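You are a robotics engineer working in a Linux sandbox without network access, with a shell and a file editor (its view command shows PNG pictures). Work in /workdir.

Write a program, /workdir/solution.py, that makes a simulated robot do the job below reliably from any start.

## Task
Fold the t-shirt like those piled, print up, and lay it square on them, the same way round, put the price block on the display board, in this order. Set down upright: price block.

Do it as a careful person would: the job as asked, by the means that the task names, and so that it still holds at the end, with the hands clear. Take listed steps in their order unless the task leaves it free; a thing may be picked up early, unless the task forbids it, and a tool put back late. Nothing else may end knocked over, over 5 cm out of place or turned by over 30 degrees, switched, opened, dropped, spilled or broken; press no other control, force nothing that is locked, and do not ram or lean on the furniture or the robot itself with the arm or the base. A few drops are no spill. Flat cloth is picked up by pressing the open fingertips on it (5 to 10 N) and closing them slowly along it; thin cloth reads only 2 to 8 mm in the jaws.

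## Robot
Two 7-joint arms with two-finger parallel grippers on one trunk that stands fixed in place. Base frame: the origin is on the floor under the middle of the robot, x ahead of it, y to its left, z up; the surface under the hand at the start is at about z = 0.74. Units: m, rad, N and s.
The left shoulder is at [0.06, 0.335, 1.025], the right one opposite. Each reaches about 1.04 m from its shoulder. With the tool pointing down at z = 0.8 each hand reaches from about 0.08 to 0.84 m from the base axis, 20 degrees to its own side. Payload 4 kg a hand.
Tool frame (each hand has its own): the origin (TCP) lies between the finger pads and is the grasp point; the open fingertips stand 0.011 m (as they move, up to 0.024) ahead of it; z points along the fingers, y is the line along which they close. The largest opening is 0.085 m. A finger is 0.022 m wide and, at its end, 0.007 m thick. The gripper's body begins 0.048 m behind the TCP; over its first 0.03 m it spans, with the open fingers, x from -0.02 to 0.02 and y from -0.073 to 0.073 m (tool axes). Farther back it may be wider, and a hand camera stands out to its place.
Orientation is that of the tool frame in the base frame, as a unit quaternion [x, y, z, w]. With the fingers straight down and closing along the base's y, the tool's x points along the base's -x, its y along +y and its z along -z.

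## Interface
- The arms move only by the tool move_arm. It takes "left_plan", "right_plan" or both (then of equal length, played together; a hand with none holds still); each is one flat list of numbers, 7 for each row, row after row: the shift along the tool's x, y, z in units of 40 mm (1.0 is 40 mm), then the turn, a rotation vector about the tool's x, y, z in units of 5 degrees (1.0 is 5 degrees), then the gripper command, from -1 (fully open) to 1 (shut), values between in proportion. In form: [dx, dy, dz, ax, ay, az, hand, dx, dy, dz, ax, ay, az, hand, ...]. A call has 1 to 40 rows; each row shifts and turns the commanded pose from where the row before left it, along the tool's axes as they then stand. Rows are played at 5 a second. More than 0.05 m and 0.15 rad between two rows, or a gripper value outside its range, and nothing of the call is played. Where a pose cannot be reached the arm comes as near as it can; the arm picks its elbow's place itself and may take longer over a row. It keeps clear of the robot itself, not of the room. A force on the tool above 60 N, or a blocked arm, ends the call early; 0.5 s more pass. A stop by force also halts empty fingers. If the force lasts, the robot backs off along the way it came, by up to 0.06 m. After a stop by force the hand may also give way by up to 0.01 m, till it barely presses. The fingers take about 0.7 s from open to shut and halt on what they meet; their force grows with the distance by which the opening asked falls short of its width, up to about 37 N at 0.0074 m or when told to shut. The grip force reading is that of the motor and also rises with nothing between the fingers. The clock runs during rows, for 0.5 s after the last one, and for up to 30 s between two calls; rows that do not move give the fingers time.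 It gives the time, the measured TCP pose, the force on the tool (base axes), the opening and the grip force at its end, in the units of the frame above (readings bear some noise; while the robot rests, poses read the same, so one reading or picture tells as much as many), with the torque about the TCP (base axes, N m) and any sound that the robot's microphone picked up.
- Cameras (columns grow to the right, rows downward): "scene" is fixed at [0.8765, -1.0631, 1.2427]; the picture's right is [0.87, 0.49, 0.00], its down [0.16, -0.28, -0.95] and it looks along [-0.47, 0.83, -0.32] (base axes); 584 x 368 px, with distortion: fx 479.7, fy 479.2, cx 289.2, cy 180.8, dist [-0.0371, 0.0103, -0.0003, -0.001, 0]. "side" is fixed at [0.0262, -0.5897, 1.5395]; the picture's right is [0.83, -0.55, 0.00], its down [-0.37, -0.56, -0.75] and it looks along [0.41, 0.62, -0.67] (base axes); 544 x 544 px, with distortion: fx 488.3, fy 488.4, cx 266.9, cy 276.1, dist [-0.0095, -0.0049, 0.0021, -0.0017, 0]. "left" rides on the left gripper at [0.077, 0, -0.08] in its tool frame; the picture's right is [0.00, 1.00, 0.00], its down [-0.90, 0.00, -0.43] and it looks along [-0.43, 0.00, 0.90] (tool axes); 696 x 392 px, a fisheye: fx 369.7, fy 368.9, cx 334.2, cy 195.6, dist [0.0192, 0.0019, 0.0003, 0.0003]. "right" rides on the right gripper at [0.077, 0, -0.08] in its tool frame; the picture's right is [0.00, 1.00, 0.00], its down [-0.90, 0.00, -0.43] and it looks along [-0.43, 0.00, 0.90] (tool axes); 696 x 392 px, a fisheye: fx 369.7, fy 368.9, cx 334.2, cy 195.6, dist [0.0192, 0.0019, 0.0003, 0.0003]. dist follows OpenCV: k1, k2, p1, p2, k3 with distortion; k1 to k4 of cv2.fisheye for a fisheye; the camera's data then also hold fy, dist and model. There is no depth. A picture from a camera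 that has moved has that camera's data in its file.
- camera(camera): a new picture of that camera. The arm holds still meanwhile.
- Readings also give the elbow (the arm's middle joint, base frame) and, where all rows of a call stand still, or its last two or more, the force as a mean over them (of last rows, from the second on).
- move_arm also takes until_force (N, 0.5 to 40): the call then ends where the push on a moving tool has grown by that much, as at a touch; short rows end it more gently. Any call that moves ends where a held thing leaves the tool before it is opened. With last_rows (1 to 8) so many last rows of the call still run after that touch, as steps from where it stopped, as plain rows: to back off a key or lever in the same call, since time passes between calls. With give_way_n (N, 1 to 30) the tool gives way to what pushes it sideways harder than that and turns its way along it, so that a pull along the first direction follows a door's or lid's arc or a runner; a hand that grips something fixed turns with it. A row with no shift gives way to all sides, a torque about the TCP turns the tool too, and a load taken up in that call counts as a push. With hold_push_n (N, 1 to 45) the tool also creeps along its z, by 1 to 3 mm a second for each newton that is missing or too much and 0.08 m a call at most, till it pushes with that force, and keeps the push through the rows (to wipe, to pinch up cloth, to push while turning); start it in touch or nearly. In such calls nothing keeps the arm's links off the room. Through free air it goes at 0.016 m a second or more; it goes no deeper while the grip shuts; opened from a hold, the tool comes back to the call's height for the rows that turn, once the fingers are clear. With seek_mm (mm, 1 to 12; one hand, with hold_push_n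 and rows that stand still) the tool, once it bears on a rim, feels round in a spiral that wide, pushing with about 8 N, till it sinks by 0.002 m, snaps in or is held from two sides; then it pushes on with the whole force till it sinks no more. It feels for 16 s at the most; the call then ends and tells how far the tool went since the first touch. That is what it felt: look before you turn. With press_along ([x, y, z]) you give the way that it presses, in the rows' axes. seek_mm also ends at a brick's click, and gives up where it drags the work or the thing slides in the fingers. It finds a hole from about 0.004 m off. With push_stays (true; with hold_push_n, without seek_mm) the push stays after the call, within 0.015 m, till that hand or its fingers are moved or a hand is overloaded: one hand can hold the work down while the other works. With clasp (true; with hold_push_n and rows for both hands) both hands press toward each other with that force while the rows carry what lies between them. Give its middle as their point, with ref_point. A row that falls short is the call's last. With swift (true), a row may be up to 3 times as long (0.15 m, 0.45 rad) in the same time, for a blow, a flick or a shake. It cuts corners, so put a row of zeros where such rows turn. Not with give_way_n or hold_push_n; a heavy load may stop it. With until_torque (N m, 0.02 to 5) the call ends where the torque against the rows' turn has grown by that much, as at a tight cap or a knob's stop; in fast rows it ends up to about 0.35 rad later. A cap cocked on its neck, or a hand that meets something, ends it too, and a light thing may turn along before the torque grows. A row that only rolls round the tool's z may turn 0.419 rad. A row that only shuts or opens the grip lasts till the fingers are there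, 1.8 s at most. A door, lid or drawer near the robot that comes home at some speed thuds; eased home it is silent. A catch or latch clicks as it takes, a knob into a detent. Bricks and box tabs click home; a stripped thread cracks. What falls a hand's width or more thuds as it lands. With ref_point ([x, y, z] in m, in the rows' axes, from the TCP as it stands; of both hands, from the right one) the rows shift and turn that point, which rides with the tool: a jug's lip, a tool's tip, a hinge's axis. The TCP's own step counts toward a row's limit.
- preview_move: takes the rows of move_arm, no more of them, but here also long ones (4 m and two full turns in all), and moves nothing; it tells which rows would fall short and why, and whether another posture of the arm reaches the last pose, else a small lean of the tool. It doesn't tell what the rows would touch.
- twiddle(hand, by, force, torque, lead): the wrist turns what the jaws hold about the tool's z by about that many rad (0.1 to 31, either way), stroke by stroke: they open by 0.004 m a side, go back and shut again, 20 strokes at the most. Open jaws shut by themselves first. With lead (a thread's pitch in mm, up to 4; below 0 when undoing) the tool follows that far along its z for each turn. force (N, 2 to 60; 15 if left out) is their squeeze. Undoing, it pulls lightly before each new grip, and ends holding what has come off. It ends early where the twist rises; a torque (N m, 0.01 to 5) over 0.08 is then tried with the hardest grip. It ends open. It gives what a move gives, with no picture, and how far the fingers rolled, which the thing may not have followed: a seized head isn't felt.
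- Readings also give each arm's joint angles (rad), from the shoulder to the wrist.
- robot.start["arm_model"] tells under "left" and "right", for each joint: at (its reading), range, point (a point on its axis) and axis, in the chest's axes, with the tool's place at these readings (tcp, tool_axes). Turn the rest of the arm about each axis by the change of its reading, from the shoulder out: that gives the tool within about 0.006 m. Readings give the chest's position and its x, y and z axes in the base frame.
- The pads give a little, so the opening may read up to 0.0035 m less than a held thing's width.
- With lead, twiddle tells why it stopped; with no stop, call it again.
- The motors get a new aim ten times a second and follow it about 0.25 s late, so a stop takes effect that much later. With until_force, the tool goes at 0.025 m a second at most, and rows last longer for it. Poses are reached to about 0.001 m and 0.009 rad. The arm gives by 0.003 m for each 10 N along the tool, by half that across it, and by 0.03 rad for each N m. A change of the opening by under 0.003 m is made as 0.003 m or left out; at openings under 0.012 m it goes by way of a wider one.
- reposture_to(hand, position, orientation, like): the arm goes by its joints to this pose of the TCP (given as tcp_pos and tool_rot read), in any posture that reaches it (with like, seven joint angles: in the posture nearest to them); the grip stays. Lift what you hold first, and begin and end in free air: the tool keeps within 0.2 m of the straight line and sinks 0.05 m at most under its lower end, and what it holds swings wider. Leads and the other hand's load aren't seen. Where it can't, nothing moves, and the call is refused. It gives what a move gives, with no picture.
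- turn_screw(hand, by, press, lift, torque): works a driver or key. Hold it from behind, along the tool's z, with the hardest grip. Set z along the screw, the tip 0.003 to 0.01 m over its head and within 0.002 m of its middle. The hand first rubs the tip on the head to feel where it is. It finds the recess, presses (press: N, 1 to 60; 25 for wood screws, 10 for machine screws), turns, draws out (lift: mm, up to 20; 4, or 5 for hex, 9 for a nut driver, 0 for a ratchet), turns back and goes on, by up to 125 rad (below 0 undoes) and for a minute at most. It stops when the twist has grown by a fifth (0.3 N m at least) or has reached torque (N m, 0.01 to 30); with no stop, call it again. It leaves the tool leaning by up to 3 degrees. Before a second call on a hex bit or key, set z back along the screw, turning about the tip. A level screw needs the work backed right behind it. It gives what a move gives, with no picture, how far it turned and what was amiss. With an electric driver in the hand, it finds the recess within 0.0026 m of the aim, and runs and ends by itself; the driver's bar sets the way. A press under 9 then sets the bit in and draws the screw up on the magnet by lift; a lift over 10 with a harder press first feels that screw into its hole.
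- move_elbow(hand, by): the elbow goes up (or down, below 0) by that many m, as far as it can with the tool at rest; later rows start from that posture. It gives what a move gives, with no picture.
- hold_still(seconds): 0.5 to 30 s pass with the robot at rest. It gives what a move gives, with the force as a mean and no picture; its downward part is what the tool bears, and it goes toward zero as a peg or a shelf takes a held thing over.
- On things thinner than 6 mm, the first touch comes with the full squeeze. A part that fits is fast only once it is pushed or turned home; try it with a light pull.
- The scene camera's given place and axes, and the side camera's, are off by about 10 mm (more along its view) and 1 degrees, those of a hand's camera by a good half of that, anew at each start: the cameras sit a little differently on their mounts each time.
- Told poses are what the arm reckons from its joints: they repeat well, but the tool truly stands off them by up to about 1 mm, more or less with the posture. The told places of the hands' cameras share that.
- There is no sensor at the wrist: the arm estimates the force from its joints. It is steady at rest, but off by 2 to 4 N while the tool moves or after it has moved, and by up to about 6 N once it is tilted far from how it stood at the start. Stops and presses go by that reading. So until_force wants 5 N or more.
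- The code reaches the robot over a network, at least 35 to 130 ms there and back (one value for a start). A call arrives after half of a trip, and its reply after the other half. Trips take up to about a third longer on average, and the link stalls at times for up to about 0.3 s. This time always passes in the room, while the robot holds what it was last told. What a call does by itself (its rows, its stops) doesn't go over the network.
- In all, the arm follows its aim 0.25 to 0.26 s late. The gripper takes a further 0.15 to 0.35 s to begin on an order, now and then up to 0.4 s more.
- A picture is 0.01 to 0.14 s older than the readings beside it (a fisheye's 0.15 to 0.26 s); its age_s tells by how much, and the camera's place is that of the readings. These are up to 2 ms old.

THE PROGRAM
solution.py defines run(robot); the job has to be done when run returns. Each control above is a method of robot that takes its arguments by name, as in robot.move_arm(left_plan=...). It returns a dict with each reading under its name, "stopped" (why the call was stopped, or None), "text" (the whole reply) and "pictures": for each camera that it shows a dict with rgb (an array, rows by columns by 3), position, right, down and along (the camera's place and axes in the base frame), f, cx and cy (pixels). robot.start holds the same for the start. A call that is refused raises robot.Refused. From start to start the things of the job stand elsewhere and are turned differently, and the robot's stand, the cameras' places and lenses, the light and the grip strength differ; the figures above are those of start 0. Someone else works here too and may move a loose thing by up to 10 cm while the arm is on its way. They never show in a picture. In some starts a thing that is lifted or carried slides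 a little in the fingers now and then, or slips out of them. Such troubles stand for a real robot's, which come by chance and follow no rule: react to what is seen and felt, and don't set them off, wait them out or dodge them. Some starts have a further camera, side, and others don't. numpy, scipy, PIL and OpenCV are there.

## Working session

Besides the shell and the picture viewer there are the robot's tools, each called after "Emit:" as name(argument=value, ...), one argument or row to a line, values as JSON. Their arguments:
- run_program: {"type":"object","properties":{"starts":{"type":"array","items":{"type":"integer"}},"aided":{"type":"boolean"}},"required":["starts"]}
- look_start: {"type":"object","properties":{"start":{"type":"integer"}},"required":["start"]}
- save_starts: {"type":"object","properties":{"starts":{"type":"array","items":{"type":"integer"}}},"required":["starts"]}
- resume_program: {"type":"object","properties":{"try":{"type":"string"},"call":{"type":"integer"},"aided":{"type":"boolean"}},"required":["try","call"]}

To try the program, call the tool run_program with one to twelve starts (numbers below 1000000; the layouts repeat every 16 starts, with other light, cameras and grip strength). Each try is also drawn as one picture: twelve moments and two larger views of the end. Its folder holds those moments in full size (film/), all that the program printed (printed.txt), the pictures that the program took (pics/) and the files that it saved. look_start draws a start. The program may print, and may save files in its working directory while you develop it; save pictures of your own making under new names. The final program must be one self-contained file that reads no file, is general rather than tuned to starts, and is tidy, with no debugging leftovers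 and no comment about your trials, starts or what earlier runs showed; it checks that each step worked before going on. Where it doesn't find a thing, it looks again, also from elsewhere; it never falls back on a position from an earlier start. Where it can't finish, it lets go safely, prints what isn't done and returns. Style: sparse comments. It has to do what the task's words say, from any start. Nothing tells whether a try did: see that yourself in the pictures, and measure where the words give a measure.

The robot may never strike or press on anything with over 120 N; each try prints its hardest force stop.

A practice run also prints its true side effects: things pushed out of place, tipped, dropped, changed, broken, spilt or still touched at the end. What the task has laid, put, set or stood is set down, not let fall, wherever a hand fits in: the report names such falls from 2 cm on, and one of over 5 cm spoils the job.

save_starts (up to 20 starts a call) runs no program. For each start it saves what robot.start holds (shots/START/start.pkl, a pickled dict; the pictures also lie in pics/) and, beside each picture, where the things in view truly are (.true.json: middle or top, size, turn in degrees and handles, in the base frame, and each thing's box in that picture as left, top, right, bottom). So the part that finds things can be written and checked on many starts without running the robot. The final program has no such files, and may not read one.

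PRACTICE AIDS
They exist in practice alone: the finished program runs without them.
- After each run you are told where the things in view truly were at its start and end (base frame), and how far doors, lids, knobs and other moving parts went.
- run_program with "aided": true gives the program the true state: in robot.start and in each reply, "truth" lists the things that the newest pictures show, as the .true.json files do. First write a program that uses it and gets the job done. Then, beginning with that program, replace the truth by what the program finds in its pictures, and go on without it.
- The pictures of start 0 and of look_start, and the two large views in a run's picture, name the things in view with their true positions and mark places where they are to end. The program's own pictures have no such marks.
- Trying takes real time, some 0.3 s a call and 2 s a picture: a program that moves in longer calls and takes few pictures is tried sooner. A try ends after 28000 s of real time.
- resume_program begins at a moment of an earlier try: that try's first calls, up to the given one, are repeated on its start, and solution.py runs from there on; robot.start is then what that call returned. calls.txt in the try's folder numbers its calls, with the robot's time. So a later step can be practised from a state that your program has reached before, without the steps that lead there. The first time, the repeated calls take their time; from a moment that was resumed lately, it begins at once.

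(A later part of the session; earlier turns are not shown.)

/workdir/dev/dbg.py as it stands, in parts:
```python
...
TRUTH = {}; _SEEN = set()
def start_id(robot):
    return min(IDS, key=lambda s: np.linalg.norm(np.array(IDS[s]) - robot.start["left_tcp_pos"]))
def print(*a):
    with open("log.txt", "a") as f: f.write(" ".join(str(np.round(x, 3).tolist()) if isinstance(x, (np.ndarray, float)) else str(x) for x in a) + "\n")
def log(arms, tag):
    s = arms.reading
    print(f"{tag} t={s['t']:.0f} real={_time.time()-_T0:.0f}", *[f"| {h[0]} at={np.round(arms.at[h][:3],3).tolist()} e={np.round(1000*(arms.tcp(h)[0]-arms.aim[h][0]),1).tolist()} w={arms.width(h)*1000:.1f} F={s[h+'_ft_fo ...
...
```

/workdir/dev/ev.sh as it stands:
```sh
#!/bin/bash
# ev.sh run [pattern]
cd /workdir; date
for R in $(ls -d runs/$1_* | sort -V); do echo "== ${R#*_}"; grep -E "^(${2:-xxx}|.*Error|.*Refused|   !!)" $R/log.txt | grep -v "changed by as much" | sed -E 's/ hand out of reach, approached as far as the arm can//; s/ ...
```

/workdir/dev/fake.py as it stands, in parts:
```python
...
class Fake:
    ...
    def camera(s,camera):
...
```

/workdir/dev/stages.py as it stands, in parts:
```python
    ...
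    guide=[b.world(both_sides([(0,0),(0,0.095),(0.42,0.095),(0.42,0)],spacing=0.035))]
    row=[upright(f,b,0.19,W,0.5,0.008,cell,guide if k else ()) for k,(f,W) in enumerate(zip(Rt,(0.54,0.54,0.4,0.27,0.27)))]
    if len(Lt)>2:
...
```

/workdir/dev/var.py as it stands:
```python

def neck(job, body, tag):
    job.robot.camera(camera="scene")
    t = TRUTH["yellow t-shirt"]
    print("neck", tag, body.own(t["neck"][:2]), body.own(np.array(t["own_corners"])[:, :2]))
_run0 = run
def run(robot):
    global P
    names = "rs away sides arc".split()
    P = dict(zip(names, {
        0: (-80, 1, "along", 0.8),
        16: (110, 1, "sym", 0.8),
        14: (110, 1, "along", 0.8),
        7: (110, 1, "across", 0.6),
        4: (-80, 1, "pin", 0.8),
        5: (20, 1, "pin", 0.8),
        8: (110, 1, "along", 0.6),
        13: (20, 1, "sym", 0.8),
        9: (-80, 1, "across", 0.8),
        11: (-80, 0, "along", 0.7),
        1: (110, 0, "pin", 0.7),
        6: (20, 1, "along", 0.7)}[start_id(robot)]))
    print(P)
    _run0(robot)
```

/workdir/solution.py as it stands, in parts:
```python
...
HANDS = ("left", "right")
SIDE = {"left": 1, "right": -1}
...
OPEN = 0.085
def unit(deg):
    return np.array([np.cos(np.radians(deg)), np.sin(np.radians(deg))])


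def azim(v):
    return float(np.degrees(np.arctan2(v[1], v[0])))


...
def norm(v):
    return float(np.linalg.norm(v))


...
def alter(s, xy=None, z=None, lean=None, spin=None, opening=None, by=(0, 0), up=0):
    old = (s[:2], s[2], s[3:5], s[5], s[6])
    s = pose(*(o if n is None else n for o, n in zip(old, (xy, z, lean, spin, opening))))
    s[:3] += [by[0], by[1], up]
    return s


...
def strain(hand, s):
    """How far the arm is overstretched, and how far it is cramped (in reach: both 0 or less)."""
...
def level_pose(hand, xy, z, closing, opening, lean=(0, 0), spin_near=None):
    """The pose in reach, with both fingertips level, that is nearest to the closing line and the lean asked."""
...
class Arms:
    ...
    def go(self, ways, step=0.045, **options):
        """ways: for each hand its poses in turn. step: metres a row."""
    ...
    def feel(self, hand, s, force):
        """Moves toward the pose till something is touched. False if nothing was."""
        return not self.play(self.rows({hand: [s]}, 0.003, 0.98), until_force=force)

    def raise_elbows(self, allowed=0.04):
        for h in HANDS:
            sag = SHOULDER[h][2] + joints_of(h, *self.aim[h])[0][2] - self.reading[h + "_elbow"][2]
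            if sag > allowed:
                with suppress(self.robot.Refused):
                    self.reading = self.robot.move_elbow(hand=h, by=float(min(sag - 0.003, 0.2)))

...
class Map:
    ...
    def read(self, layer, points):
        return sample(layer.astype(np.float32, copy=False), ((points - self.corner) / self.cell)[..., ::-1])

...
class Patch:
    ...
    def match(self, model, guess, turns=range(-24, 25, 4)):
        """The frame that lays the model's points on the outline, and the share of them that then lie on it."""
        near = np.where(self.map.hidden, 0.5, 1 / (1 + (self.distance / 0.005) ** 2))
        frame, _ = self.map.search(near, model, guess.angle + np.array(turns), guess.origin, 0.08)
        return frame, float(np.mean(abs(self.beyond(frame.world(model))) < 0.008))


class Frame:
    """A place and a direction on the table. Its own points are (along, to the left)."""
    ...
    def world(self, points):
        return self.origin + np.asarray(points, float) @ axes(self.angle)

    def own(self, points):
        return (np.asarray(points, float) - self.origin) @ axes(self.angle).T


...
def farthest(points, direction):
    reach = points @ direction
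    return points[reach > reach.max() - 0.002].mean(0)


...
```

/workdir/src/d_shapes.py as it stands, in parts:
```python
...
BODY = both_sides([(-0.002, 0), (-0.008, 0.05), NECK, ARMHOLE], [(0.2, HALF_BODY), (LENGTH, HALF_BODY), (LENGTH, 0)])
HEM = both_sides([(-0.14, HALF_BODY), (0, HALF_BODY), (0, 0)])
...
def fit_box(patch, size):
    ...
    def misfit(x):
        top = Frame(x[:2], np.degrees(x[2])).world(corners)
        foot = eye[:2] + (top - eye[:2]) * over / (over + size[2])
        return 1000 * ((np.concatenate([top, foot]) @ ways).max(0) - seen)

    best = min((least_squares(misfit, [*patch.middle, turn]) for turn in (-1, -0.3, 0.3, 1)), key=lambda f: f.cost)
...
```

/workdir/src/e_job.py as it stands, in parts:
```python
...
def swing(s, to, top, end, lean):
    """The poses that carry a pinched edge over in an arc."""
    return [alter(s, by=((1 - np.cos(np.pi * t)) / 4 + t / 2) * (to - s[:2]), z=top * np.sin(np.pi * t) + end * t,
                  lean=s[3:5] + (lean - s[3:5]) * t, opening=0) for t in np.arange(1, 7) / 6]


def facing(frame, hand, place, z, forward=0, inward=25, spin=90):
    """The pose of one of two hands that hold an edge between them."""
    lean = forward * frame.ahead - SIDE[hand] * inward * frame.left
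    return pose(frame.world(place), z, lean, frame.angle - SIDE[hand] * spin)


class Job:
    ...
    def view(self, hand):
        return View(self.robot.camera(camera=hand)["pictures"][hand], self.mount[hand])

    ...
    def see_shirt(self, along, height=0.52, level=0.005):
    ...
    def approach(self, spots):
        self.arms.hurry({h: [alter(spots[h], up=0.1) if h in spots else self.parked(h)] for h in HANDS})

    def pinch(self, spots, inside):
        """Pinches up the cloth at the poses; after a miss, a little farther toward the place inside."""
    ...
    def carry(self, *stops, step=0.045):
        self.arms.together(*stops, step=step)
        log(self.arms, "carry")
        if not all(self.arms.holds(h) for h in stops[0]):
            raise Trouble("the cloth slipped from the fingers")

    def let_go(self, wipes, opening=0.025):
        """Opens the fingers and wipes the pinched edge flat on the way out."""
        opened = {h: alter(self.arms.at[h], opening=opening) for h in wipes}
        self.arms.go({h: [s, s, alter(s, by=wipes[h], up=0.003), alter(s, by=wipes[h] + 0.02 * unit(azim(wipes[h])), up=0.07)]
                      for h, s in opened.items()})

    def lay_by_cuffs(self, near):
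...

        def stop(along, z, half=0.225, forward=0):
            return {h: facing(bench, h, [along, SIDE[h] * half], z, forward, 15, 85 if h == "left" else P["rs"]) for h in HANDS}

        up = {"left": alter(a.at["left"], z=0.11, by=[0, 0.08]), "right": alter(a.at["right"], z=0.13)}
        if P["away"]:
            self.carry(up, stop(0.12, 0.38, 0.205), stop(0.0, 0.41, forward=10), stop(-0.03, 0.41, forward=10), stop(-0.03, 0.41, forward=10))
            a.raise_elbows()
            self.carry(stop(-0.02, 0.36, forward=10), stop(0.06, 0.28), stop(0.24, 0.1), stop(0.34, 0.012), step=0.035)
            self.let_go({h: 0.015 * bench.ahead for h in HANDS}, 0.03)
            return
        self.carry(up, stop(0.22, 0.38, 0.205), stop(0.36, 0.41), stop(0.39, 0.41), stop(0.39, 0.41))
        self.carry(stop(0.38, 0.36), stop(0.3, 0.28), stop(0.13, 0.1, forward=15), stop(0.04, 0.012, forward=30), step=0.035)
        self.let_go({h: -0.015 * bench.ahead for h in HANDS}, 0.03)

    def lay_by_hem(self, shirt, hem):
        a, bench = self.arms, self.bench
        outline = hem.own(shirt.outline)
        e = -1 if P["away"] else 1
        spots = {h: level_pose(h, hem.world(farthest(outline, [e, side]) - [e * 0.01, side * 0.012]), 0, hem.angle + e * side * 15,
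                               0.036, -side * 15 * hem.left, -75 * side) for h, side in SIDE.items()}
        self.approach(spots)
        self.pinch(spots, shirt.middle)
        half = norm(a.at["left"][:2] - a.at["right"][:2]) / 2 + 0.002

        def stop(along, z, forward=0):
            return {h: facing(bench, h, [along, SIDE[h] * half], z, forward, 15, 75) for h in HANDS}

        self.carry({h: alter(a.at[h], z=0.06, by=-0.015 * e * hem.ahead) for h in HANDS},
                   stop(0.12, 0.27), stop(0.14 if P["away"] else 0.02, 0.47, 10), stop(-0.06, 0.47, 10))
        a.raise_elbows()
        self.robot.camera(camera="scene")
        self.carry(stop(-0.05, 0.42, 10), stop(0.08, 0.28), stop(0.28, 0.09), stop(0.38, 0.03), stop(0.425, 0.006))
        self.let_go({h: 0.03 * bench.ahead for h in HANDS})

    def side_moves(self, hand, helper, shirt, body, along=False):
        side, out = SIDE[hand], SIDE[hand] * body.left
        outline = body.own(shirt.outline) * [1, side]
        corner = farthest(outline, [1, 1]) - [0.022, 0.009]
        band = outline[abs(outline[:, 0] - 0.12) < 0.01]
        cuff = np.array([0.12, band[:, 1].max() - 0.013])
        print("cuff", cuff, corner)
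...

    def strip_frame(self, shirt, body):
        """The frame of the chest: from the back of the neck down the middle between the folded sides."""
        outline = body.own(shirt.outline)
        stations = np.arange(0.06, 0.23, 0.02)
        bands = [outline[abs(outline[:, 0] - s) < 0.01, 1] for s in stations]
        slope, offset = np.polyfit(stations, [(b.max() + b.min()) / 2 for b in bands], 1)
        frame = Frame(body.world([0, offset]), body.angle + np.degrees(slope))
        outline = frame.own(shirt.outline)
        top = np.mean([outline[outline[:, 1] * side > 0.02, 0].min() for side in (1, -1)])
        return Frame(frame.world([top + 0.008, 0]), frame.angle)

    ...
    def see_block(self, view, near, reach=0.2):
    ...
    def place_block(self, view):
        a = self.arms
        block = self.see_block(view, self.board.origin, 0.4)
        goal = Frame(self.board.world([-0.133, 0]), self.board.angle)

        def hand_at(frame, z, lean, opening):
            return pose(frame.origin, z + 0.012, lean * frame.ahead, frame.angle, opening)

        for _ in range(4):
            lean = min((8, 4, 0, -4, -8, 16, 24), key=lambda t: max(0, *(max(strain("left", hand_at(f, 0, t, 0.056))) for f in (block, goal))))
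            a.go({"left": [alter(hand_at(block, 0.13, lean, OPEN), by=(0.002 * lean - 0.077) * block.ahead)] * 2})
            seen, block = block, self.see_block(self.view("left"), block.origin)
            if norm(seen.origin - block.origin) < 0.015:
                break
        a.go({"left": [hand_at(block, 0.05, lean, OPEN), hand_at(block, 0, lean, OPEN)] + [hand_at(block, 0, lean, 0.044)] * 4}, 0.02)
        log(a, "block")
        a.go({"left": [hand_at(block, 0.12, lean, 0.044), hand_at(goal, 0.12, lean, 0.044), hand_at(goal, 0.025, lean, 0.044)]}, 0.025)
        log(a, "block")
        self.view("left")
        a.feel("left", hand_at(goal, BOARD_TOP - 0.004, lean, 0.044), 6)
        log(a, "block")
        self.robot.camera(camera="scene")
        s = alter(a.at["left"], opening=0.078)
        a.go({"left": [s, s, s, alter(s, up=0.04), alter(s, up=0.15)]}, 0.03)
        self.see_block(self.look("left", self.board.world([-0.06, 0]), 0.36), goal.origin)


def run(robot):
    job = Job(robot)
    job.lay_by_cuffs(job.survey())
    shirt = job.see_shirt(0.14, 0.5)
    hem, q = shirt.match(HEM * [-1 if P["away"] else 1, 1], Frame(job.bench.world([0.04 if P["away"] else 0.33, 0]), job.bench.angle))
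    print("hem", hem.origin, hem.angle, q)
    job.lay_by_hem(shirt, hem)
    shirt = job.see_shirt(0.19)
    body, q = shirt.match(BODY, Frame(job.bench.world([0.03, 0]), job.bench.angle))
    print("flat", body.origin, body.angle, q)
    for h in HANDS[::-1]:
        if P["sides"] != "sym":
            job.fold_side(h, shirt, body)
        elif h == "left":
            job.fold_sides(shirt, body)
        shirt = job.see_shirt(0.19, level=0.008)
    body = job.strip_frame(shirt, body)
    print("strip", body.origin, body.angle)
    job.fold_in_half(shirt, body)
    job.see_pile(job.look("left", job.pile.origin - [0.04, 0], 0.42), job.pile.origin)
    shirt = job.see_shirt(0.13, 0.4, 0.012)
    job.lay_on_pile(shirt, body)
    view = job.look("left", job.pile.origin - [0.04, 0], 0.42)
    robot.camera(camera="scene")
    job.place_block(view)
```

View /tmp/m1.jpg

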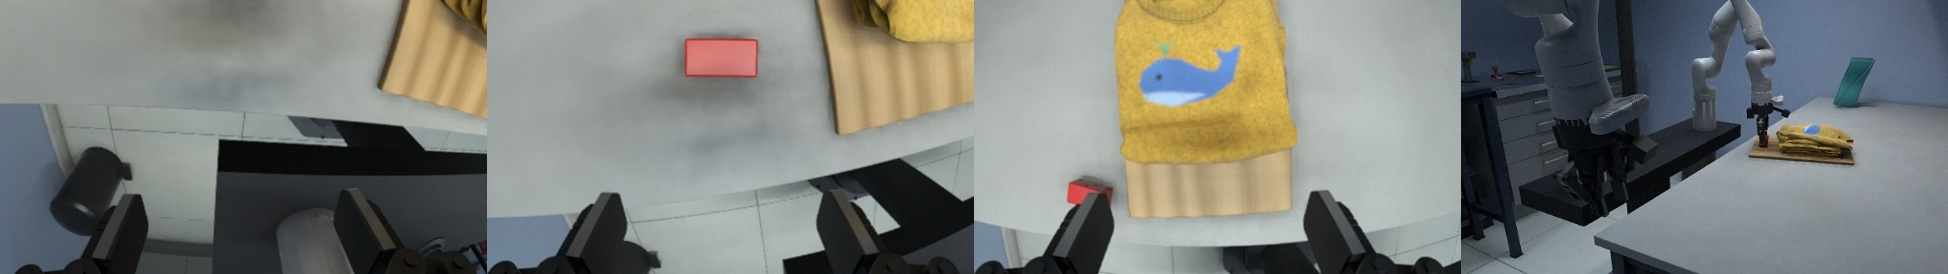

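```bash
cd /workdir && cp src/e_job.py dev/e_job_012.py && python3 - <<'E'
p='/workdir/src/d_shapes.py'; s=open(p).read()
s=s.replace('''        return 1000 * ((np.concatenate([top, foot]) @ ways).max(0) - seen)
''','''        least, most = (top @ ways).max(0), (np.concatenate([top, foot]) @ ways).max(0)
        return 900 * (np.clip(seen, least, most) - seen) + 100 * (most - seen)
''')
open(p,'w').write(s)
p='/workdir/src/e_job.py'; s=open(p).read()
a=s.index("        def stop(along, z, half=0.225"); b=s.index("    def strip_frame")
s=s[:a]+'''        def stop(along, z, half=0.225, forward=0):
            return {h: facing(bench, h, [along, SIDE[h] * half], z, forward, 15, 85 if h == "left" else P["rs"]) for h in HANDS}

        up = {"left": alter(a.at["left"], z=0.11, by=[0, 0.08]), "right": alter(a.at["right"], z=0.13)}
        self.carry(up, stop(0.12, 0.38, 0.205), stop(0.0, 0.41, forward=10), stop(-0.03, 0.41, forward=10), stop(-0.03, 0.41, forward=10))
        a.raise_elbows()
        self.carry(stop(-0.02, 0.36, forward=10), stop(0.06, 0.28), stop(0.24, 0.1), stop(0.34, 0.012), step=0.035)
        self.let_go({h: 0.015 * bench.ahead for h in HANDS}, 0.03)

    def lay_by_hem(self, shirt, hem):
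        a, bench = self.arms, self.bench
        outline = hem.own(shirt.outline)
        spots = {h: level_pose(h, hem.world(farthest(outline, [-1, side]) + [0.009, -side * 0.012]), 0, hem.angle - side * P["ha"],
                               0.034, -side * 15 * hem.left, -75 * side) for h, side in SIDE.items()}
        self.approach(spots)
        self.pinch(spots, shirt.middle)
        half = norm(a.at["left"][:2] - a.at["right"][:2]) / 2 + P["ten"]

        def stop(along, z, forward=0):
            return {h: facing(bench, h, [along, SIDE[h] * half], z, forward, P["inw"], 90) for h in HANDS}

        self.carry({h: alter(a.at[h], z=0.06, by=0.015 * hem.ahead + SIDE[h] * P["ten"] * hem.left) for h in HANDS},
                   stop(0.12, 0.27), stop(0.14, 0.47, 10), stop(-0.06, 0.47, 10))
        a.raise_elbows()
        self.carry(stop(-0.05, 0.42, 10), stop(0.08, 0.28), stop(0.28, 0.09), stop(0.38, 0.03), stop(0.425, 0.006))
        self.let_go({h: 0.03 * bench.ahead for h in HANDS})

    def body_frame(self, shirt, rough):
        """From the back of the neck to the middle of the hem."""
        outline = rough.own(shirt.outline)
        tips = [farthest(outline[abs(outline[:, 1] - side * 0.065) < 0.04], [-1, side * 0.15]) for side in (1, -1)]
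        hem = [farthest(outline, [1, side]) for side in (1, -1)]
        neck = np.mean(tips, 0) + [0.008, 0]
        return Frame(rough.world(neck), rough.angle + azim(np.mean(hem, 0) - neck))

    def turn_over(self, hand, shirt, body, spot, to, closing, end, arc=0.8):
        side, out = SIDE[hand], SIDE[hand] * body.left
        print("turn", hand, np.array(spot), np.array(to))
        s = level_pose(hand, body.world(np.multiply(spot, [1, side])), 0, body.angle + side * closing, 0.032, spin_near=0)
        self.approach({hand: s})
        self.pinch({hand: s}, shirt.middle)
        top = arc * max(spot[1] - to[1], 0.11) / 2
        self.carry(*({hand: w} for w in swing(s, body.world(np.multiply(to, [1, side])), top, end, 35 * out)))
        self.let_go({hand: -0.02 * out})

    def fold_side(self, hand, shirt, body):
        side = SIDE[hand]
        outline = body.own(shirt.outline) * [1, side]
        span = max(outline[:, 1].max(), 0.225) - 0.013
        for step in P["seq"].split():
            outline = body.own(shirt.outline) * [1, side]
            if step == "c":
                cuff = farthest(outline[outline[:, 0] < 0.22], unit(100)) - [-0.002, 0.013]
                self.turn_over(hand, shirt, body, cuff, [P["cx"], 2 * 0.097 - span], 75, 0.014)
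            elif step[0] == "h":
                corner = farthest(outline, [1, 1]) - [0.022, 0.01]
                self.turn_over(hand, shirt, body, corner, [0.398 + float(step[1:]) / 1000, 0.03], 90, 0.008, 0.9)
            else:
                x = float(step) / 100
                edge = outline[abs(outline[:, 0] - x) < 0.01, 1].max()
                self.turn_over(hand, shirt, body, [x, edge - 0.01], [x, 0.03], 90, 0.008, 0.9)
            shirt = self.see_shirt(0.19, level=0.008)
        return shirt

'''+s[b:]
a=s.index("        for _ in range(4):\n            lean = min"); b=s.index("        a.feel(")
s=s[:a]+'''        for _ in range(4):
            lean = min((8, 4, 0, -4, -8, 16, 24), key=lambda t: max(0, *(max(strain("left", hand_at(f, 0, t, 0.056))) for f in (block, goal))))
            a.go({"left": [alter(a.at["left"], z=max(a.at["left"][2], 0.12)), hand_at(block, 0.12, lean, OPEN)] + [hand_at(block, 0.04, lean, OPEN)] * 2})
            seen, block = block, self.see_block(self.view("left"), block.origin)
            if norm(seen.origin - block.origin) < 0.012:
                break
        a.go({"left": [hand_at(block, 0.04, lean, 0.075), hand_at(block, 0, lean, 0.075)] + [hand_at(block, 0, lean, 0.044)] * 4}, 0.02)
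        log(a, "block")
        corner = Frame(goal.world([-0.004, 0.16]), goal.angle)
        a.go({"left": [hand_at(f, 0.02, lean, 0.044) for f in (block, corner, goal)]}, 0.025)
        log(a, "block")
        self.view("left")
'''+s[b:]
s=s.replace('''        self.robot.camera(camera="scene")
        s = alter(a.at["left"], opening=0.078)''','''        s = alter(a.at["left"], opening=0.078)''')
a=s.index("    hem, q = shirt.match(HEM"); b=s.index("    body = job.strip_frame")
s=s[:a]+'''    hem, q = shirt.match(HEM * [-1, 1], Frame(job.bench.world([0.04, 0]), job.bench.angle))
    print("hem", hem.origin, hem.angle, q)
    job.lay_by_hem(shirt, hem)
    shirt = job.see_shirt(0.16, 0.56)
    body, q = shirt.match(BODY, Frame(job.bench.world([0.03, 0]), job.bench.angle))
    body = job.body_frame(shirt, body)
    print("flat", body.origin, body.angle, q, body.own(TRUTH["yellow t-shirt"]["neck"][:2]))
    for h in HANDS[::-1]:
        shirt = job.fold_side(h, shirt, body)
'''+s[b:]
s=s.replace("shirt = self.see_shirt(0.19, level=0.008)","shirt = self.see_shirt(0.16, 0.56, 0.008)")
open(p,'w').write(s)
open('/workdir/dev/var.py','w').write('''
_run0 = run
def run(robot):
    global P
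    names = "rs ha ten inw seq cx".split()
    P = dict(zip(names, {
        0: (110, 15, 0.008, 15, "31 c", 0.115),
        16: (95, 0, 0.012, 15, "c h20", 0.115),
        14: (110, 15, 0.012, 30, "35 c", 0.125),
        7: (125, 0, 0.008, 30, "c h5", 0.135),
        4: (110, 15, 0.016, 15, "h25 c", 0.115),
        5: (95, 0, 0.005, 30, "26 h5 c", 0.125),
        8: (110, 0, 0.008, 0, "c 33", 0.125),
        13: (125, 15, 0.012, 15, "33 c", 0.135),
        9: (110, 0, 0.012, 15, "h5 27 c", 0.125),
        11: (95, 15, 0.008, 30, "c 30 h5", 0.115),
        1: (110, 0, 0.016, 15, "37 c", 0.105),
        6: (110, 0, 0.008, 15, "29 c", 0.125)}[start_id(robot)]))
    print(P)
    _run0(robot)
''')
E
cat src/*.py dev/var.py dev/dbg.py > solution.py; python3 dev/fake.py 0 5 11 2>&1 | grep -E "Error|Trouble|^turn|line" | cut -c1-150 | head -30
```

```text
turn right [0.31, 0.148] [0.31, 0.03]
turn right [0.079, 0.221] [0.115, -0.03]
turn left [0.31, 0.148] [0.31, 0.03]
turn left [0.079, 0.224] [0.115, -0.03]
  File "<string>", line 828, in run
  File "<string>", line 793, in run
  File "<string>", line 773, in run
  File "<string>", line 749, in place_block
  File "<string>", line 717, in see_block
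IndexError: list index out of range
turn right [0.26, 0.144] [0.26, 0.03]
turn right [0.382, 0.143] [0.403, 0.03]
turn right [0.078, 0.218] [0.125, -0.025]
turn left [0.26, 0.148] [0.26, 0.03]
turn left [0.385, 0.144] [0.403, 0.03]
turn left [0.082, 0.226] [0.125, -0.032]
turn right [0.078, 0.225] [0.115, -0.032]
turn right [0.3, 0.148] [0.3, 0.03]
turn right [0.385, 0.147] [0.403, 0.03]
turn left [0.08, 0.225] [0.115, -0.031]
turn left [0.3, 0.147] [0.3, 0.03]
turn left [0.386, 0.146] [0.403, 0.03]
```

Emit:
run_program(
  starts=[0,16,14,7,4,5,8,13,9,11,1,6],
  aided=true,
)

```text
start 0: the program ran to its end; ended at 204 s after 87 calls; force stops 0; side effects: none; picture: runs/013_start0/film.png
truly, at the start (base frame, m): yellow t-shirt middle [0.53, -0.367, 0.772], its own corners (two of the hem, then the upper outer ends) [[0.456, -0.396, 0.741], [0.523, -0.366, 0.741], [0.608, -0.445, 0.741], [0.454, -0.311, 0.741]], the middle of its top edge [0.617, -0.363, 0.745], 20% lying open; price block middle [0.403, 0.467, 0.758], turned -84.0 degrees; display board top [0.376, 0.209, 0.752], turned -74.0 degrees; folded yellow t-shirt middle [0.534, 0.253, 0.783], turned -73.0 degrees; folded yellow t-shirt middle [0.536, 0.256, 0.762], turned -74.0 degrees; display board middle [0.501, 0.245, 0.746], turned -74.0 degrees
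truly, at the end (base frame, m): yellow t-shirt middle [0.518, 0.242, 0.807], its own corners (two of the hem, then the upper outer ends) [[0.589, 0.317, 0.795], [0.62, 0.177, 0.811], [0.545, 0.285, 0.814], [0.556, 0.225, 0.804]], the middle of its top edge [0.636, 0.29, 0.795], 29% lying open; price block middle [0.374, 0.205, 0.77], turned -73.0 degrees; display board top [0.376, 0.209, 0.752], turned -74.0 degrees; folded yellow t-shirt middle [0.534, 0.252, 0.783], turned -73.0 degrees; display board middle [0.501, 0.245, 0.746], turned -74.0 degrees; folded yellow t-shirt middle [0.535, 0.256, 0.762], turned -74.0 degrees

start 16: the program ran to its end; ended at 197 s after 83 calls; force stops 0; side effects: none; picture: runs/013_start16/film.png
truly, at the start (base frame, m): yellow t-shirt middle [0.53, -0.367, 0.772], its own corners (two of the hem, then the upper outer ends) [[0.456, -0.396, 0.741], [0.523, -0.366, 0.741], [0.608, -0.445, 0.741], [0.454, -0.311, 0.741]], the middle of its top edge [0.617, -0.363, 0.745], 20% lying open; price block middle [0.403, 0.467, 0.758], turned -84.0 degrees; display board top [0.376, 0.209, 0.752], turned -74.0 degrees; folded yellow t-shirt middle [0.534, 0.253, 0.783], turned -73.0 degrees; folded yellow t-shirt middle [0.536, 0.256, 0.762], turned -74.0 degrees; display board middle [0.501, 0.245, 0.746], turned -74.0 degrees
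truly, at the end (base frame, m): yellow t-shirt middle [0.512, 0.247, 0.808], its own corners (two of the hem, then the upper outer ends) [[0.59, 0.33, 0.795], [0.598, 0.221, 0.796], [0.498, 0.266, 0.807], [0.548, 0.21, 0.811]], the middle of its top edge [0.636, 0.278, 0.795], 28% lying open; price block middle [0.37, 0.205, 0.77], turned -73.0 degrees; display board top [0.376, 0.209, 0.752], turned -74.0 degrees; folded yellow t-shirt middle [0.534, 0.253, 0.783], turned -73.0 degrees; display board middle [0.501, 0.245, 0.746], turned -74.0 degrees; folded yellow t-shirt middle [0.536, 0.256, 0.762], turned -74.0 degrees

start 14: the program ran to its end; ended at 186 s after 84 calls; force stops 0; side effects: none; picture: runs/013_start14/film.png
truly, at the start (base frame, m): yellow t-shirt middle [0.518, 0.024, 0.772], its own corners (two of the hem, then the upper outer ends) [[0.447, -0.013, 0.741], [0.51, 0.024, 0.741], [0.603, -0.046, 0.741], [0.436, 0.071, 0.741]], the middle of its top edge [0.604, 0.037, 0.745], 20% lying open; price block middle [0.414, 0.911, 0.758], turned -81.0 degrees; display board top [0.381, 0.712, 0.752], turned -105.0 degrees; folded yellow t-shirt middle [0.539, 0.667, 0.783], turned -105.0 degrees; folded yellow t-shirt middle [0.542, 0.669, 0.762], turned -106.0 degrees; display board middle [0.507, 0.678, 0.746], turned -105.0 degrees
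truly, at the end (base frame, m): yellow t-shirt middle [0.52, 0.674, 0.808], its own corners (two of the hem, then the upper outer ends) [[0.626, 0.7, 0.799], [0.555, 0.597, 0.803], [0.579, 0.672, 0.811], [0.574, 0.655, 0.8]], the middle of its top edge [0.626, 0.613, 0.795], 29% lying open; price block middle [0.376, 0.713, 0.77], turned -105.0 degrees; display board top [0.381, 0.712, 0.752], turned -105.0 degrees; folded yellow t-shirt middle [0.538, 0.667, 0.783], turned -105.0 degrees; display board middle [0.507, 0.678, 0.746], turned -105.0 degrees; folded yellow t-shirt middle [0.542, 0.669, 0.762], turned -106.0 degrees

start 7: the program ran to its end; ended at 205 s after 89 calls; force stops 0; side effects: none; picture: runs/013_start7/film.png
truly, at the start (base frame, m): yellow t-shirt middle [0.389, -0.446, 0.772], its own corners (two of the hem, then the upper outer ends) [[0.313, -0.467, 0.741], [0.382, -0.444, 0.741], [0.458, -0.532, 0.741], [0.32, -0.382, 0.741]], the middle of its top edge [0.476, -0.451, 0.745], 21% lying open; price block middle [0.358, 0.454, 0.758], turned -83.0 degrees; display board top [0.311, 0.197, 0.752], turned -93.0 degrees; folded yellow t-shirt middle [0.474, 0.187, 0.783], turned -92.0 degrees; folded yellow t-shirt middle [0.477, 0.19, 0.762], turned -94.0 degrees; display board middle [0.441, 0.191, 0.746], turned -93.0 degrees
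truly, at the end (base frame, m): yellow t-shirt middle [0.446, 0.199, 0.809], its own corners (two of the hem, then the upper outer ends) [[0.547, 0.253, 0.798], [0.528, 0.115, 0.803], [0.455, 0.215, 0.813], [0.457, 0.165, 0.805]], the middle of its top edge [0.584, 0.19, 0.795], 27% lying open; price block middle [0.306, 0.202, 0.77], turned -93.0 degrees; display board top [0.311, 0.197, 0.752], turned -93.0 degrees; folded yellow t-shirt middle [0.474, 0.187, 0.783], turned -92.0 degrees; display board middle [0.441, 0.191, 0.746], turned -93.0 degrees; folded yellow t-shirt middle [0.477, 0.19, 0.762], turned -94.0 degrees

start 4: the program ran to its end; ended at 203 s after 82 calls; force stops 0; side effects: none; picture: runs/013_start4/film.png
truly, at the start (base frame, m): yellow t-shirt middle [0.443, -0.579, 0.772], its own corners (two of the hem, then the upper outer ends) [[0.364, -0.569, 0.741], [0.437, -0.575, 0.741], [0.473, -0.685, 0.741], [0.403, -0.493, 0.741]], the middle of its top edge [0.521, -0.617, 0.745], 21% lying open; price block middle [0.411, 0.31, 0.758], turned -92.0 degrees; display board top [0.377, 0.084, 0.752], turned -88.0 degrees; folded yellow t-shirt middle [0.54, 0.087, 0.783], turned -88.0 degrees; display board middle [0.507, 0.088, 0.746], turned -88.0 degrees; folded yellow t-shirt middle [0.543, 0.09, 0.762], turned -89.0 degrees
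truly, at the end (base frame, m): yellow t-shirt middle [0.524, 0.083, 0.811], its own corners (two of the hem, then the upper outer ends) [[0.611, 0.058, 0.795], [0.602, 0.083, 0.795], [0.574, 0.112, 0.822], [0.554, 0.03, 0.81]], the middle of its top edge [0.647, 0.058, 0.795], 23% lying open; price block middle [0.373, 0.085, 0.77], turned -88.0 degrees; display board top [0.377, 0.084, 0.752], turned -88.0 degrees; folded yellow t-shirt middle [0.54, 0.087, 0.783], turned -88.0 degrees; display board middle [0.507, 0.088, 0.746], turned -88.0 degrees; folded yellow t-shirt middle [0.543, 0.09, 0.762], turned -89.0 degrees

start 5: the program ran to its end; ended at 223 s after 92 calls; force stops 0; side effects: none; picture: runs/013_start5/film.png
truly, at the start (base frame, m): yellow t-shirt middle [0.505, -0.268, 0.772], its own corners (two of the hem, then the upper outer ends) [[0.426, -0.275, 0.741], [0.498, -0.265, 0.741], [0.557, -0.365, 0.741], [0.448, -0.193, 0.741]], the middle of its top edge [0.589, -0.289, 0.745], 21% lying open; price block middle [0.472, 0.503, 0.758], turned -101.0 degrees; display board top [0.426, 0.291, 0.752], turned -88.0 degrees; folded yellow t-shirt middle [0.589, 0.295, 0.783], turned -87.0 degrees; folded yellow t-shirt middle [0.592, 0.299, 0.762], turned -88.0 degrees; display board middle [0.556, 0.296, 0.746], turned -88.0 degrees
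truly, at the end (base frame, m): yellow t-shirt middle [0.566, 0.302, 0.81], its own corners (two of the hem, then the upper outer ends) [[0.631, 0.335, 0.798], [0.634, 0.203, 0.803], [0.614, 0.334, 0.818], [0.616, 0.279, 0.796]], the middle of its top edge [0.694, 0.315, 0.795], 27% lying open; price block middle [0.42, 0.292, 0.77], turned -88.0 degrees; display board top [0.426, 0.291, 0.752], turned -88.0 degrees; folded yellow t-shirt middle [0.589, 0.295, 0.783], turned -87.0 degrees; display board middle [0.556, 0.296, 0.746], turned -88.0 degrees; folded yellow t-shirt middle [0.592, 0.299, 0.762], turned -88.0 degrees

start 8: the program ran to its end; ended at 199 s after 82 calls; force stops 0; side effects: none; picture: runs/013_start8/film.png
truly, at the start (base frame, m): yellow t-shirt middle [0.563, -0.428, 0.772], its own corners (two of the hem, then the upper outer ends) [[0.484, -0.43, 0.741], [0.557, -0.425, 0.741], [0.609, -0.529, 0.741], [0.511, -0.35, 0.741]], the middle of its top edge [0.647, -0.454, 0.745], 20% lying open; price block middle [0.456, 0.411, 0.758], turned -96.0 degrees; display board top [0.423, 0.177, 0.752], turned -83.0 degrees; folded yellow t-shirt middle [0.585, 0.196, 0.783], turned -82.0 degrees; display board middle [0.552, 0.194, 0.746], turned -83.0 degrees; folded yellow t-shirt middle [0.587, 0.2, 0.762], turned -83.0 degrees
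truly, at the end (base frame, m): yellow t-shirt middle [0.561, 0.194, 0.81], its own corners (two of the hem, then the upper outer ends) [[0.642, 0.25, 0.795], [0.628, 0.141, 0.797], [0.563, 0.232, 0.828], [0.588, 0.169, 0.807]], the middle of its top edge [0.688, 0.218, 0.795], 28% lying open; price block middle [0.417, 0.173, 0.77], turned -82.0 degrees; display board top [0.423, 0.177, 0.752], turned -83.0 degrees; folded yellow t-shirt middle [0.585, 0.196, 0.783], turned -82.0 degrees; display board middle [0.552, 0.194, 0.746], turned -83.0 degrees; folded yellow t-shirt middle [0.587, 0.2, 0.762], turned -83.0 degrees

start 13: the program ran to its end; ended at 194 s after 81 calls; force stops 0; side effects: none; picture: runs/013_start13/film.png
truly, at the start (base frame, m): yellow t-shirt middle [0.645, -0.473, 0.772], its own corners (two of the hem, then the upper outer ends) [[0.57, -0.448, 0.741], [0.64, -0.467, 0.741], [0.655, -0.583, 0.741], [0.623, -0.381, 0.741]], the middle of its top edge [0.715, -0.525, 0.745], 20% lying open; price block middle [0.534, 0.4, 0.758], turned -64.0 degrees; display board top [0.452, 0.15, 0.752], turned -85.0 degrees; folded yellow t-shirt middle [0.615, 0.161, 0.783], turned -84.0 degrees; folded yellow t-shirt middle [0.618, 0.165, 0.762], turned -86.0 degrees; display board middle [0.582, 0.161, 0.746], turned -85.0 degrees
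truly, at the end (base frame, m): yellow t-shirt middle [0.607, 0.152, 0.808], its own corners (two of the hem, then the upper outer ends) [[0.661, 0.202, 0.806], [0.693, 0.099, 0.8], [0.643, 0.185, 0.817], [0.639, 0.131, 0.799]], the middle of its top edge [0.731, 0.159, 0.794], 30% lying open; price block middle [0.448, 0.151, 0.77], turned -85.0 degrees; display board top [0.452, 0.15, 0.752], turned -85.0 degrees; folded yellow t-shirt middle [0.615, 0.161, 0.783], turned -84.0 degrees; display board middle [0.582, 0.161, 0.746], turned -85.0 degrees; folded yellow t-shirt middle [0.618, 0.165, 0.762], turned -86.0 degrees

start 9: the program ran to its end; ended at 204 s after 89 calls; force stops 0; side effects: none; picture: runs/013_start9/film.png
truly, at the start (base frame, m): yellow t-shirt middle [0.601, -0.461, 0.772], its own corners (two of the hem, then the upper outer ends) [[0.522, -0.471, 0.741], [0.594, -0.458, 0.741], [0.656, -0.556, 0.741], [0.541, -0.388, 0.741]], the middle of its top edge [0.686, -0.479, 0.745], 20% lying open; price block middle [0.585, 0.46, 0.758], turned -72.0 degrees; display board top [0.532, 0.229, 0.752], turned -103.0 degrees; folded yellow t-shirt middle [0.691, 0.191, 0.783], turned -102.0 degrees; display board middle [0.659, 0.2, 0.746], turned -103.0 degrees; folded yellow t-shirt middle [0.694, 0.193, 0.762], turned -103.0 degrees
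truly, at the end (base frame, m): yellow t-shirt middle [0.679, 0.203, 0.813], its own corners (two of the hem, then the upper outer ends) [[0.745, 0.236, 0.797], [0.71, 0.104, 0.804], [0.736, 0.217, 0.817], [0.719, 0.168, 0.802]], the middle of its top edge [0.807, 0.148, 0.789], 27% lying open; price block middle [0.53, 0.229, 0.77], turned -103.0 degrees; display board top [0.532, 0.229, 0.752], turned -103.0 degrees; folded yellow t-shirt middle [0.691, 0.191, 0.783], turned -102.0 degrees; display board middle [0.659, 0.2, 0.746], turned -103.0 degrees; folded yellow t-shirt middle [0.694, 0.193, 0.762], turned -103.0 degrees

start 11: the program ran to its end; ended at 226 s after 94 calls; force stops 0; side effects: none; picture: runs/013_start11/film.png
truly, at the start (base frame, m): yellow t-shirt middle [0.592, -0.377, 0.772], its own corners (two of the hem, then the upper outer ends) [[0.514, -0.394, 0.741], [0.584, -0.375, 0.741], [0.655, -0.467, 0.741], [0.526, -0.31, 0.741]], the middle of its top edge [0.678, -0.387, 0.745], 21% lying open; price block middle [0.478, 0.461, 0.758], turned -99.0 degrees; display board top [0.424, 0.271, 0.752], turned -99.0 degrees; folded yellow t-shirt middle [0.585, 0.242, 0.783], turned -99.0 degrees; folded yellow t-shirt middle [0.589, 0.245, 0.762], turned -100.0 degrees; display board middle [0.553, 0.25, 0.746], turned -99.0 degrees
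truly, at the end (base frame, m): yellow t-shirt middle [0.556, 0.236, 0.812], its own corners (two of the hem, then the upper outer ends) [[0.632, 0.272, 0.795], [0.579, 0.206, 0.797], [0.608, 0.267, 0.815], [0.597, 0.213, 0.794]], the middle of its top edge [0.691, 0.237, 0.795], 29% lying open; price block middle [0.42, 0.272, 0.77], turned -100.0 degrees; display board top [0.424, 0.271, 0.752], turned -99.0 degrees; folded yellow t-shirt middle [0.585, 0.242, 0.783], turned -99.0 degrees; display board middle [0.553, 0.25, 0.746], turned -99.0 degrees; folded yellow t-shirt middle [0.589, 0.245, 0.762], turned -100.0 degrees

start 1: the program ran to its end; ended at 172 s after 77 calls; force stops 0; side effects: none; picture: runs/013_start1/film.png
truly, at the start (base frame, m): yellow t-shirt middle [0.639, -0.446, 0.772], its own corners (two of the hem, then the upper outer ends) [[0.561, -0.434, 0.741], [0.633, -0.441, 0.741], [0.666, -0.553, 0.741], [0.602, -0.359, 0.741]], the middle of its top edge [0.716, -0.487, 0.745], 21% lying open; price block middle [0.585, 0.312, 0.758], turned -87.0 degrees; display board top [0.515, 0.114, 0.752], turned -88.0 degrees; folded yellow t-shirt middle [0.679, 0.118, 0.783], turned -87.0 degrees; display board middle [0.645, 0.119, 0.746], turned -88.0 degrees; folded yellow t-shirt middle [0.681, 0.121, 0.762], turned -89.0 degrees
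truly, at the end (base frame, m): yellow t-shirt middle [0.669, 0.11, 0.807], its own corners (two of the hem, then the upper outer ends) [[0.779, 0.189, 0.794], [0.763, 0.067, 0.809], [0.686, 0.134, 0.815], [0.698, 0.073, 0.808]], the middle of its top edge [0.782, 0.096, 0.795], 28% lying open; price block middle [0.511, 0.111, 0.77], turned -88.0 degrees; display board top [0.515, 0.114, 0.752], turned -88.0 degrees; folded yellow t-shirt middle [0.678, 0.118, 0.783], turned -87.0 degrees; display board middle [0.645, 0.119, 0.746], turned -88.0 degrees; folded yellow t-shirt middle [0.681, 0.121, 0.762], turned -89.0 degrees

start 6: the program ran to its end; ended at 176 s after 78 calls; force stops 0; side effects: none; picture: runs/013_start6/film.png
truly, at the start (base frame, m): yellow t-shirt middle [0.707, -0.388, 0.772], its own corners (two of the hem, then the upper outer ends) [[0.63, -0.367, 0.741], [0.701, -0.383, 0.741], [0.722, -0.497, 0.741], [0.679, -0.298, 0.741]], the middle of its top edge [0.779, -0.436, 0.745], 20% lying open; price block middle [0.599, 0.504, 0.758], turned -114.0 degrees; display board top [0.57, 0.258, 0.752], turned -95.0 degrees
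truly, at the end (base frame, m): yellow t-shirt middle [0.722, 0.229, 0.806], its own corners (two of the hem, then the upper outer ends) [[0.846, 0.319, 0.806], [0.799, 0.107, 0.75], [0.733, 0.258, 0.802], [0.736, 0.205, 0.806]], the middle of its top edge [0.83, 0.218, 0.803], 29% lying open; price block middle [0.569, 0.258, 0.77], turned -95.0 degrees; display board top [0.57, 0.258, 0.752], turned -95.0 degrees; folded yellow t-shirt middle [0.732, 0.241, 0.783], turned -95.0 degrees; display board middle [0.699, 0.246, 0.746], turned -95.0 degrees; folded yellow t-shirt middle [0.735, 0.243, 0.762], turned -96.0 degrees
```

```bash
cd /workdir && dev/ev.sh 013 ".*\.Trouble|flat" 100 | tr '\n' ' ' | sed 's/== /\n/g' | cut -c1-230; python3 - <<'E'
s=open('/workdir/dev/stages.py').read()
s=s.replace("zip(Rt,(0.54,0.54,0.4,0.27,0.27))","zip([Rt[i] for i in (1,2,(len(Rt)-3)//2+2,-2,-1)] if len(Rt)>4 else Rt,(0.54,0.54,0.4,0.27,0.27))")
open('/workdir/dev/stages.py','w').write(s)
E
python3 dev/stages.py 013
```

```text
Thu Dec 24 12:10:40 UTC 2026 
start0 flat [0.431, -0.264] 13.43 0.994 [-0.001, -0.008] 
start1 flat [0.496, -0.327] 14.114 0.961 [-0.0, -0.008] 
start4 flat [0.421, -0.375] 14.647 1.0 [0.002, 0.001] 
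start5 flat [0.424, -0.148] 7.601 0.961 [-0.004, 0.006] 
start6 flat [0.546, -0.202] 8.549 0.989 [-0.002, -0.009] 
start7    !! 8 ['left: row 1'] [1.056, 1.309, -1.211, 0.812, 1.501, 1.541, -1.682] [-0.368, 0.637, 0.463, 1    !! 9 ['left: row 1: the arm would meet the other arm; short by 0.043 m and 0.0 rad)'] [1.056, 1.3    !! 10 ['left: row 
start8 flat [0.42, -0.261] 10.233 0.994 [-0.002, -0.001] 
start9 flat [0.502, -0.289] 12.913 0.994 [-0.001, -0.009] 
start11 flat [0.433, -0.218] 10.633 0.994 [-0.008, -0.01] 
start13 flat [0.451, -0.301] 14.062 0.883 [-0.01, -0.008] 
start14 flat [0.423, 0.169] -5.845 0.994 [0.002, -0.004] 
start16 flat [0.419, -0.235] 9.361 0.989 [0.001, -0.001] 
```

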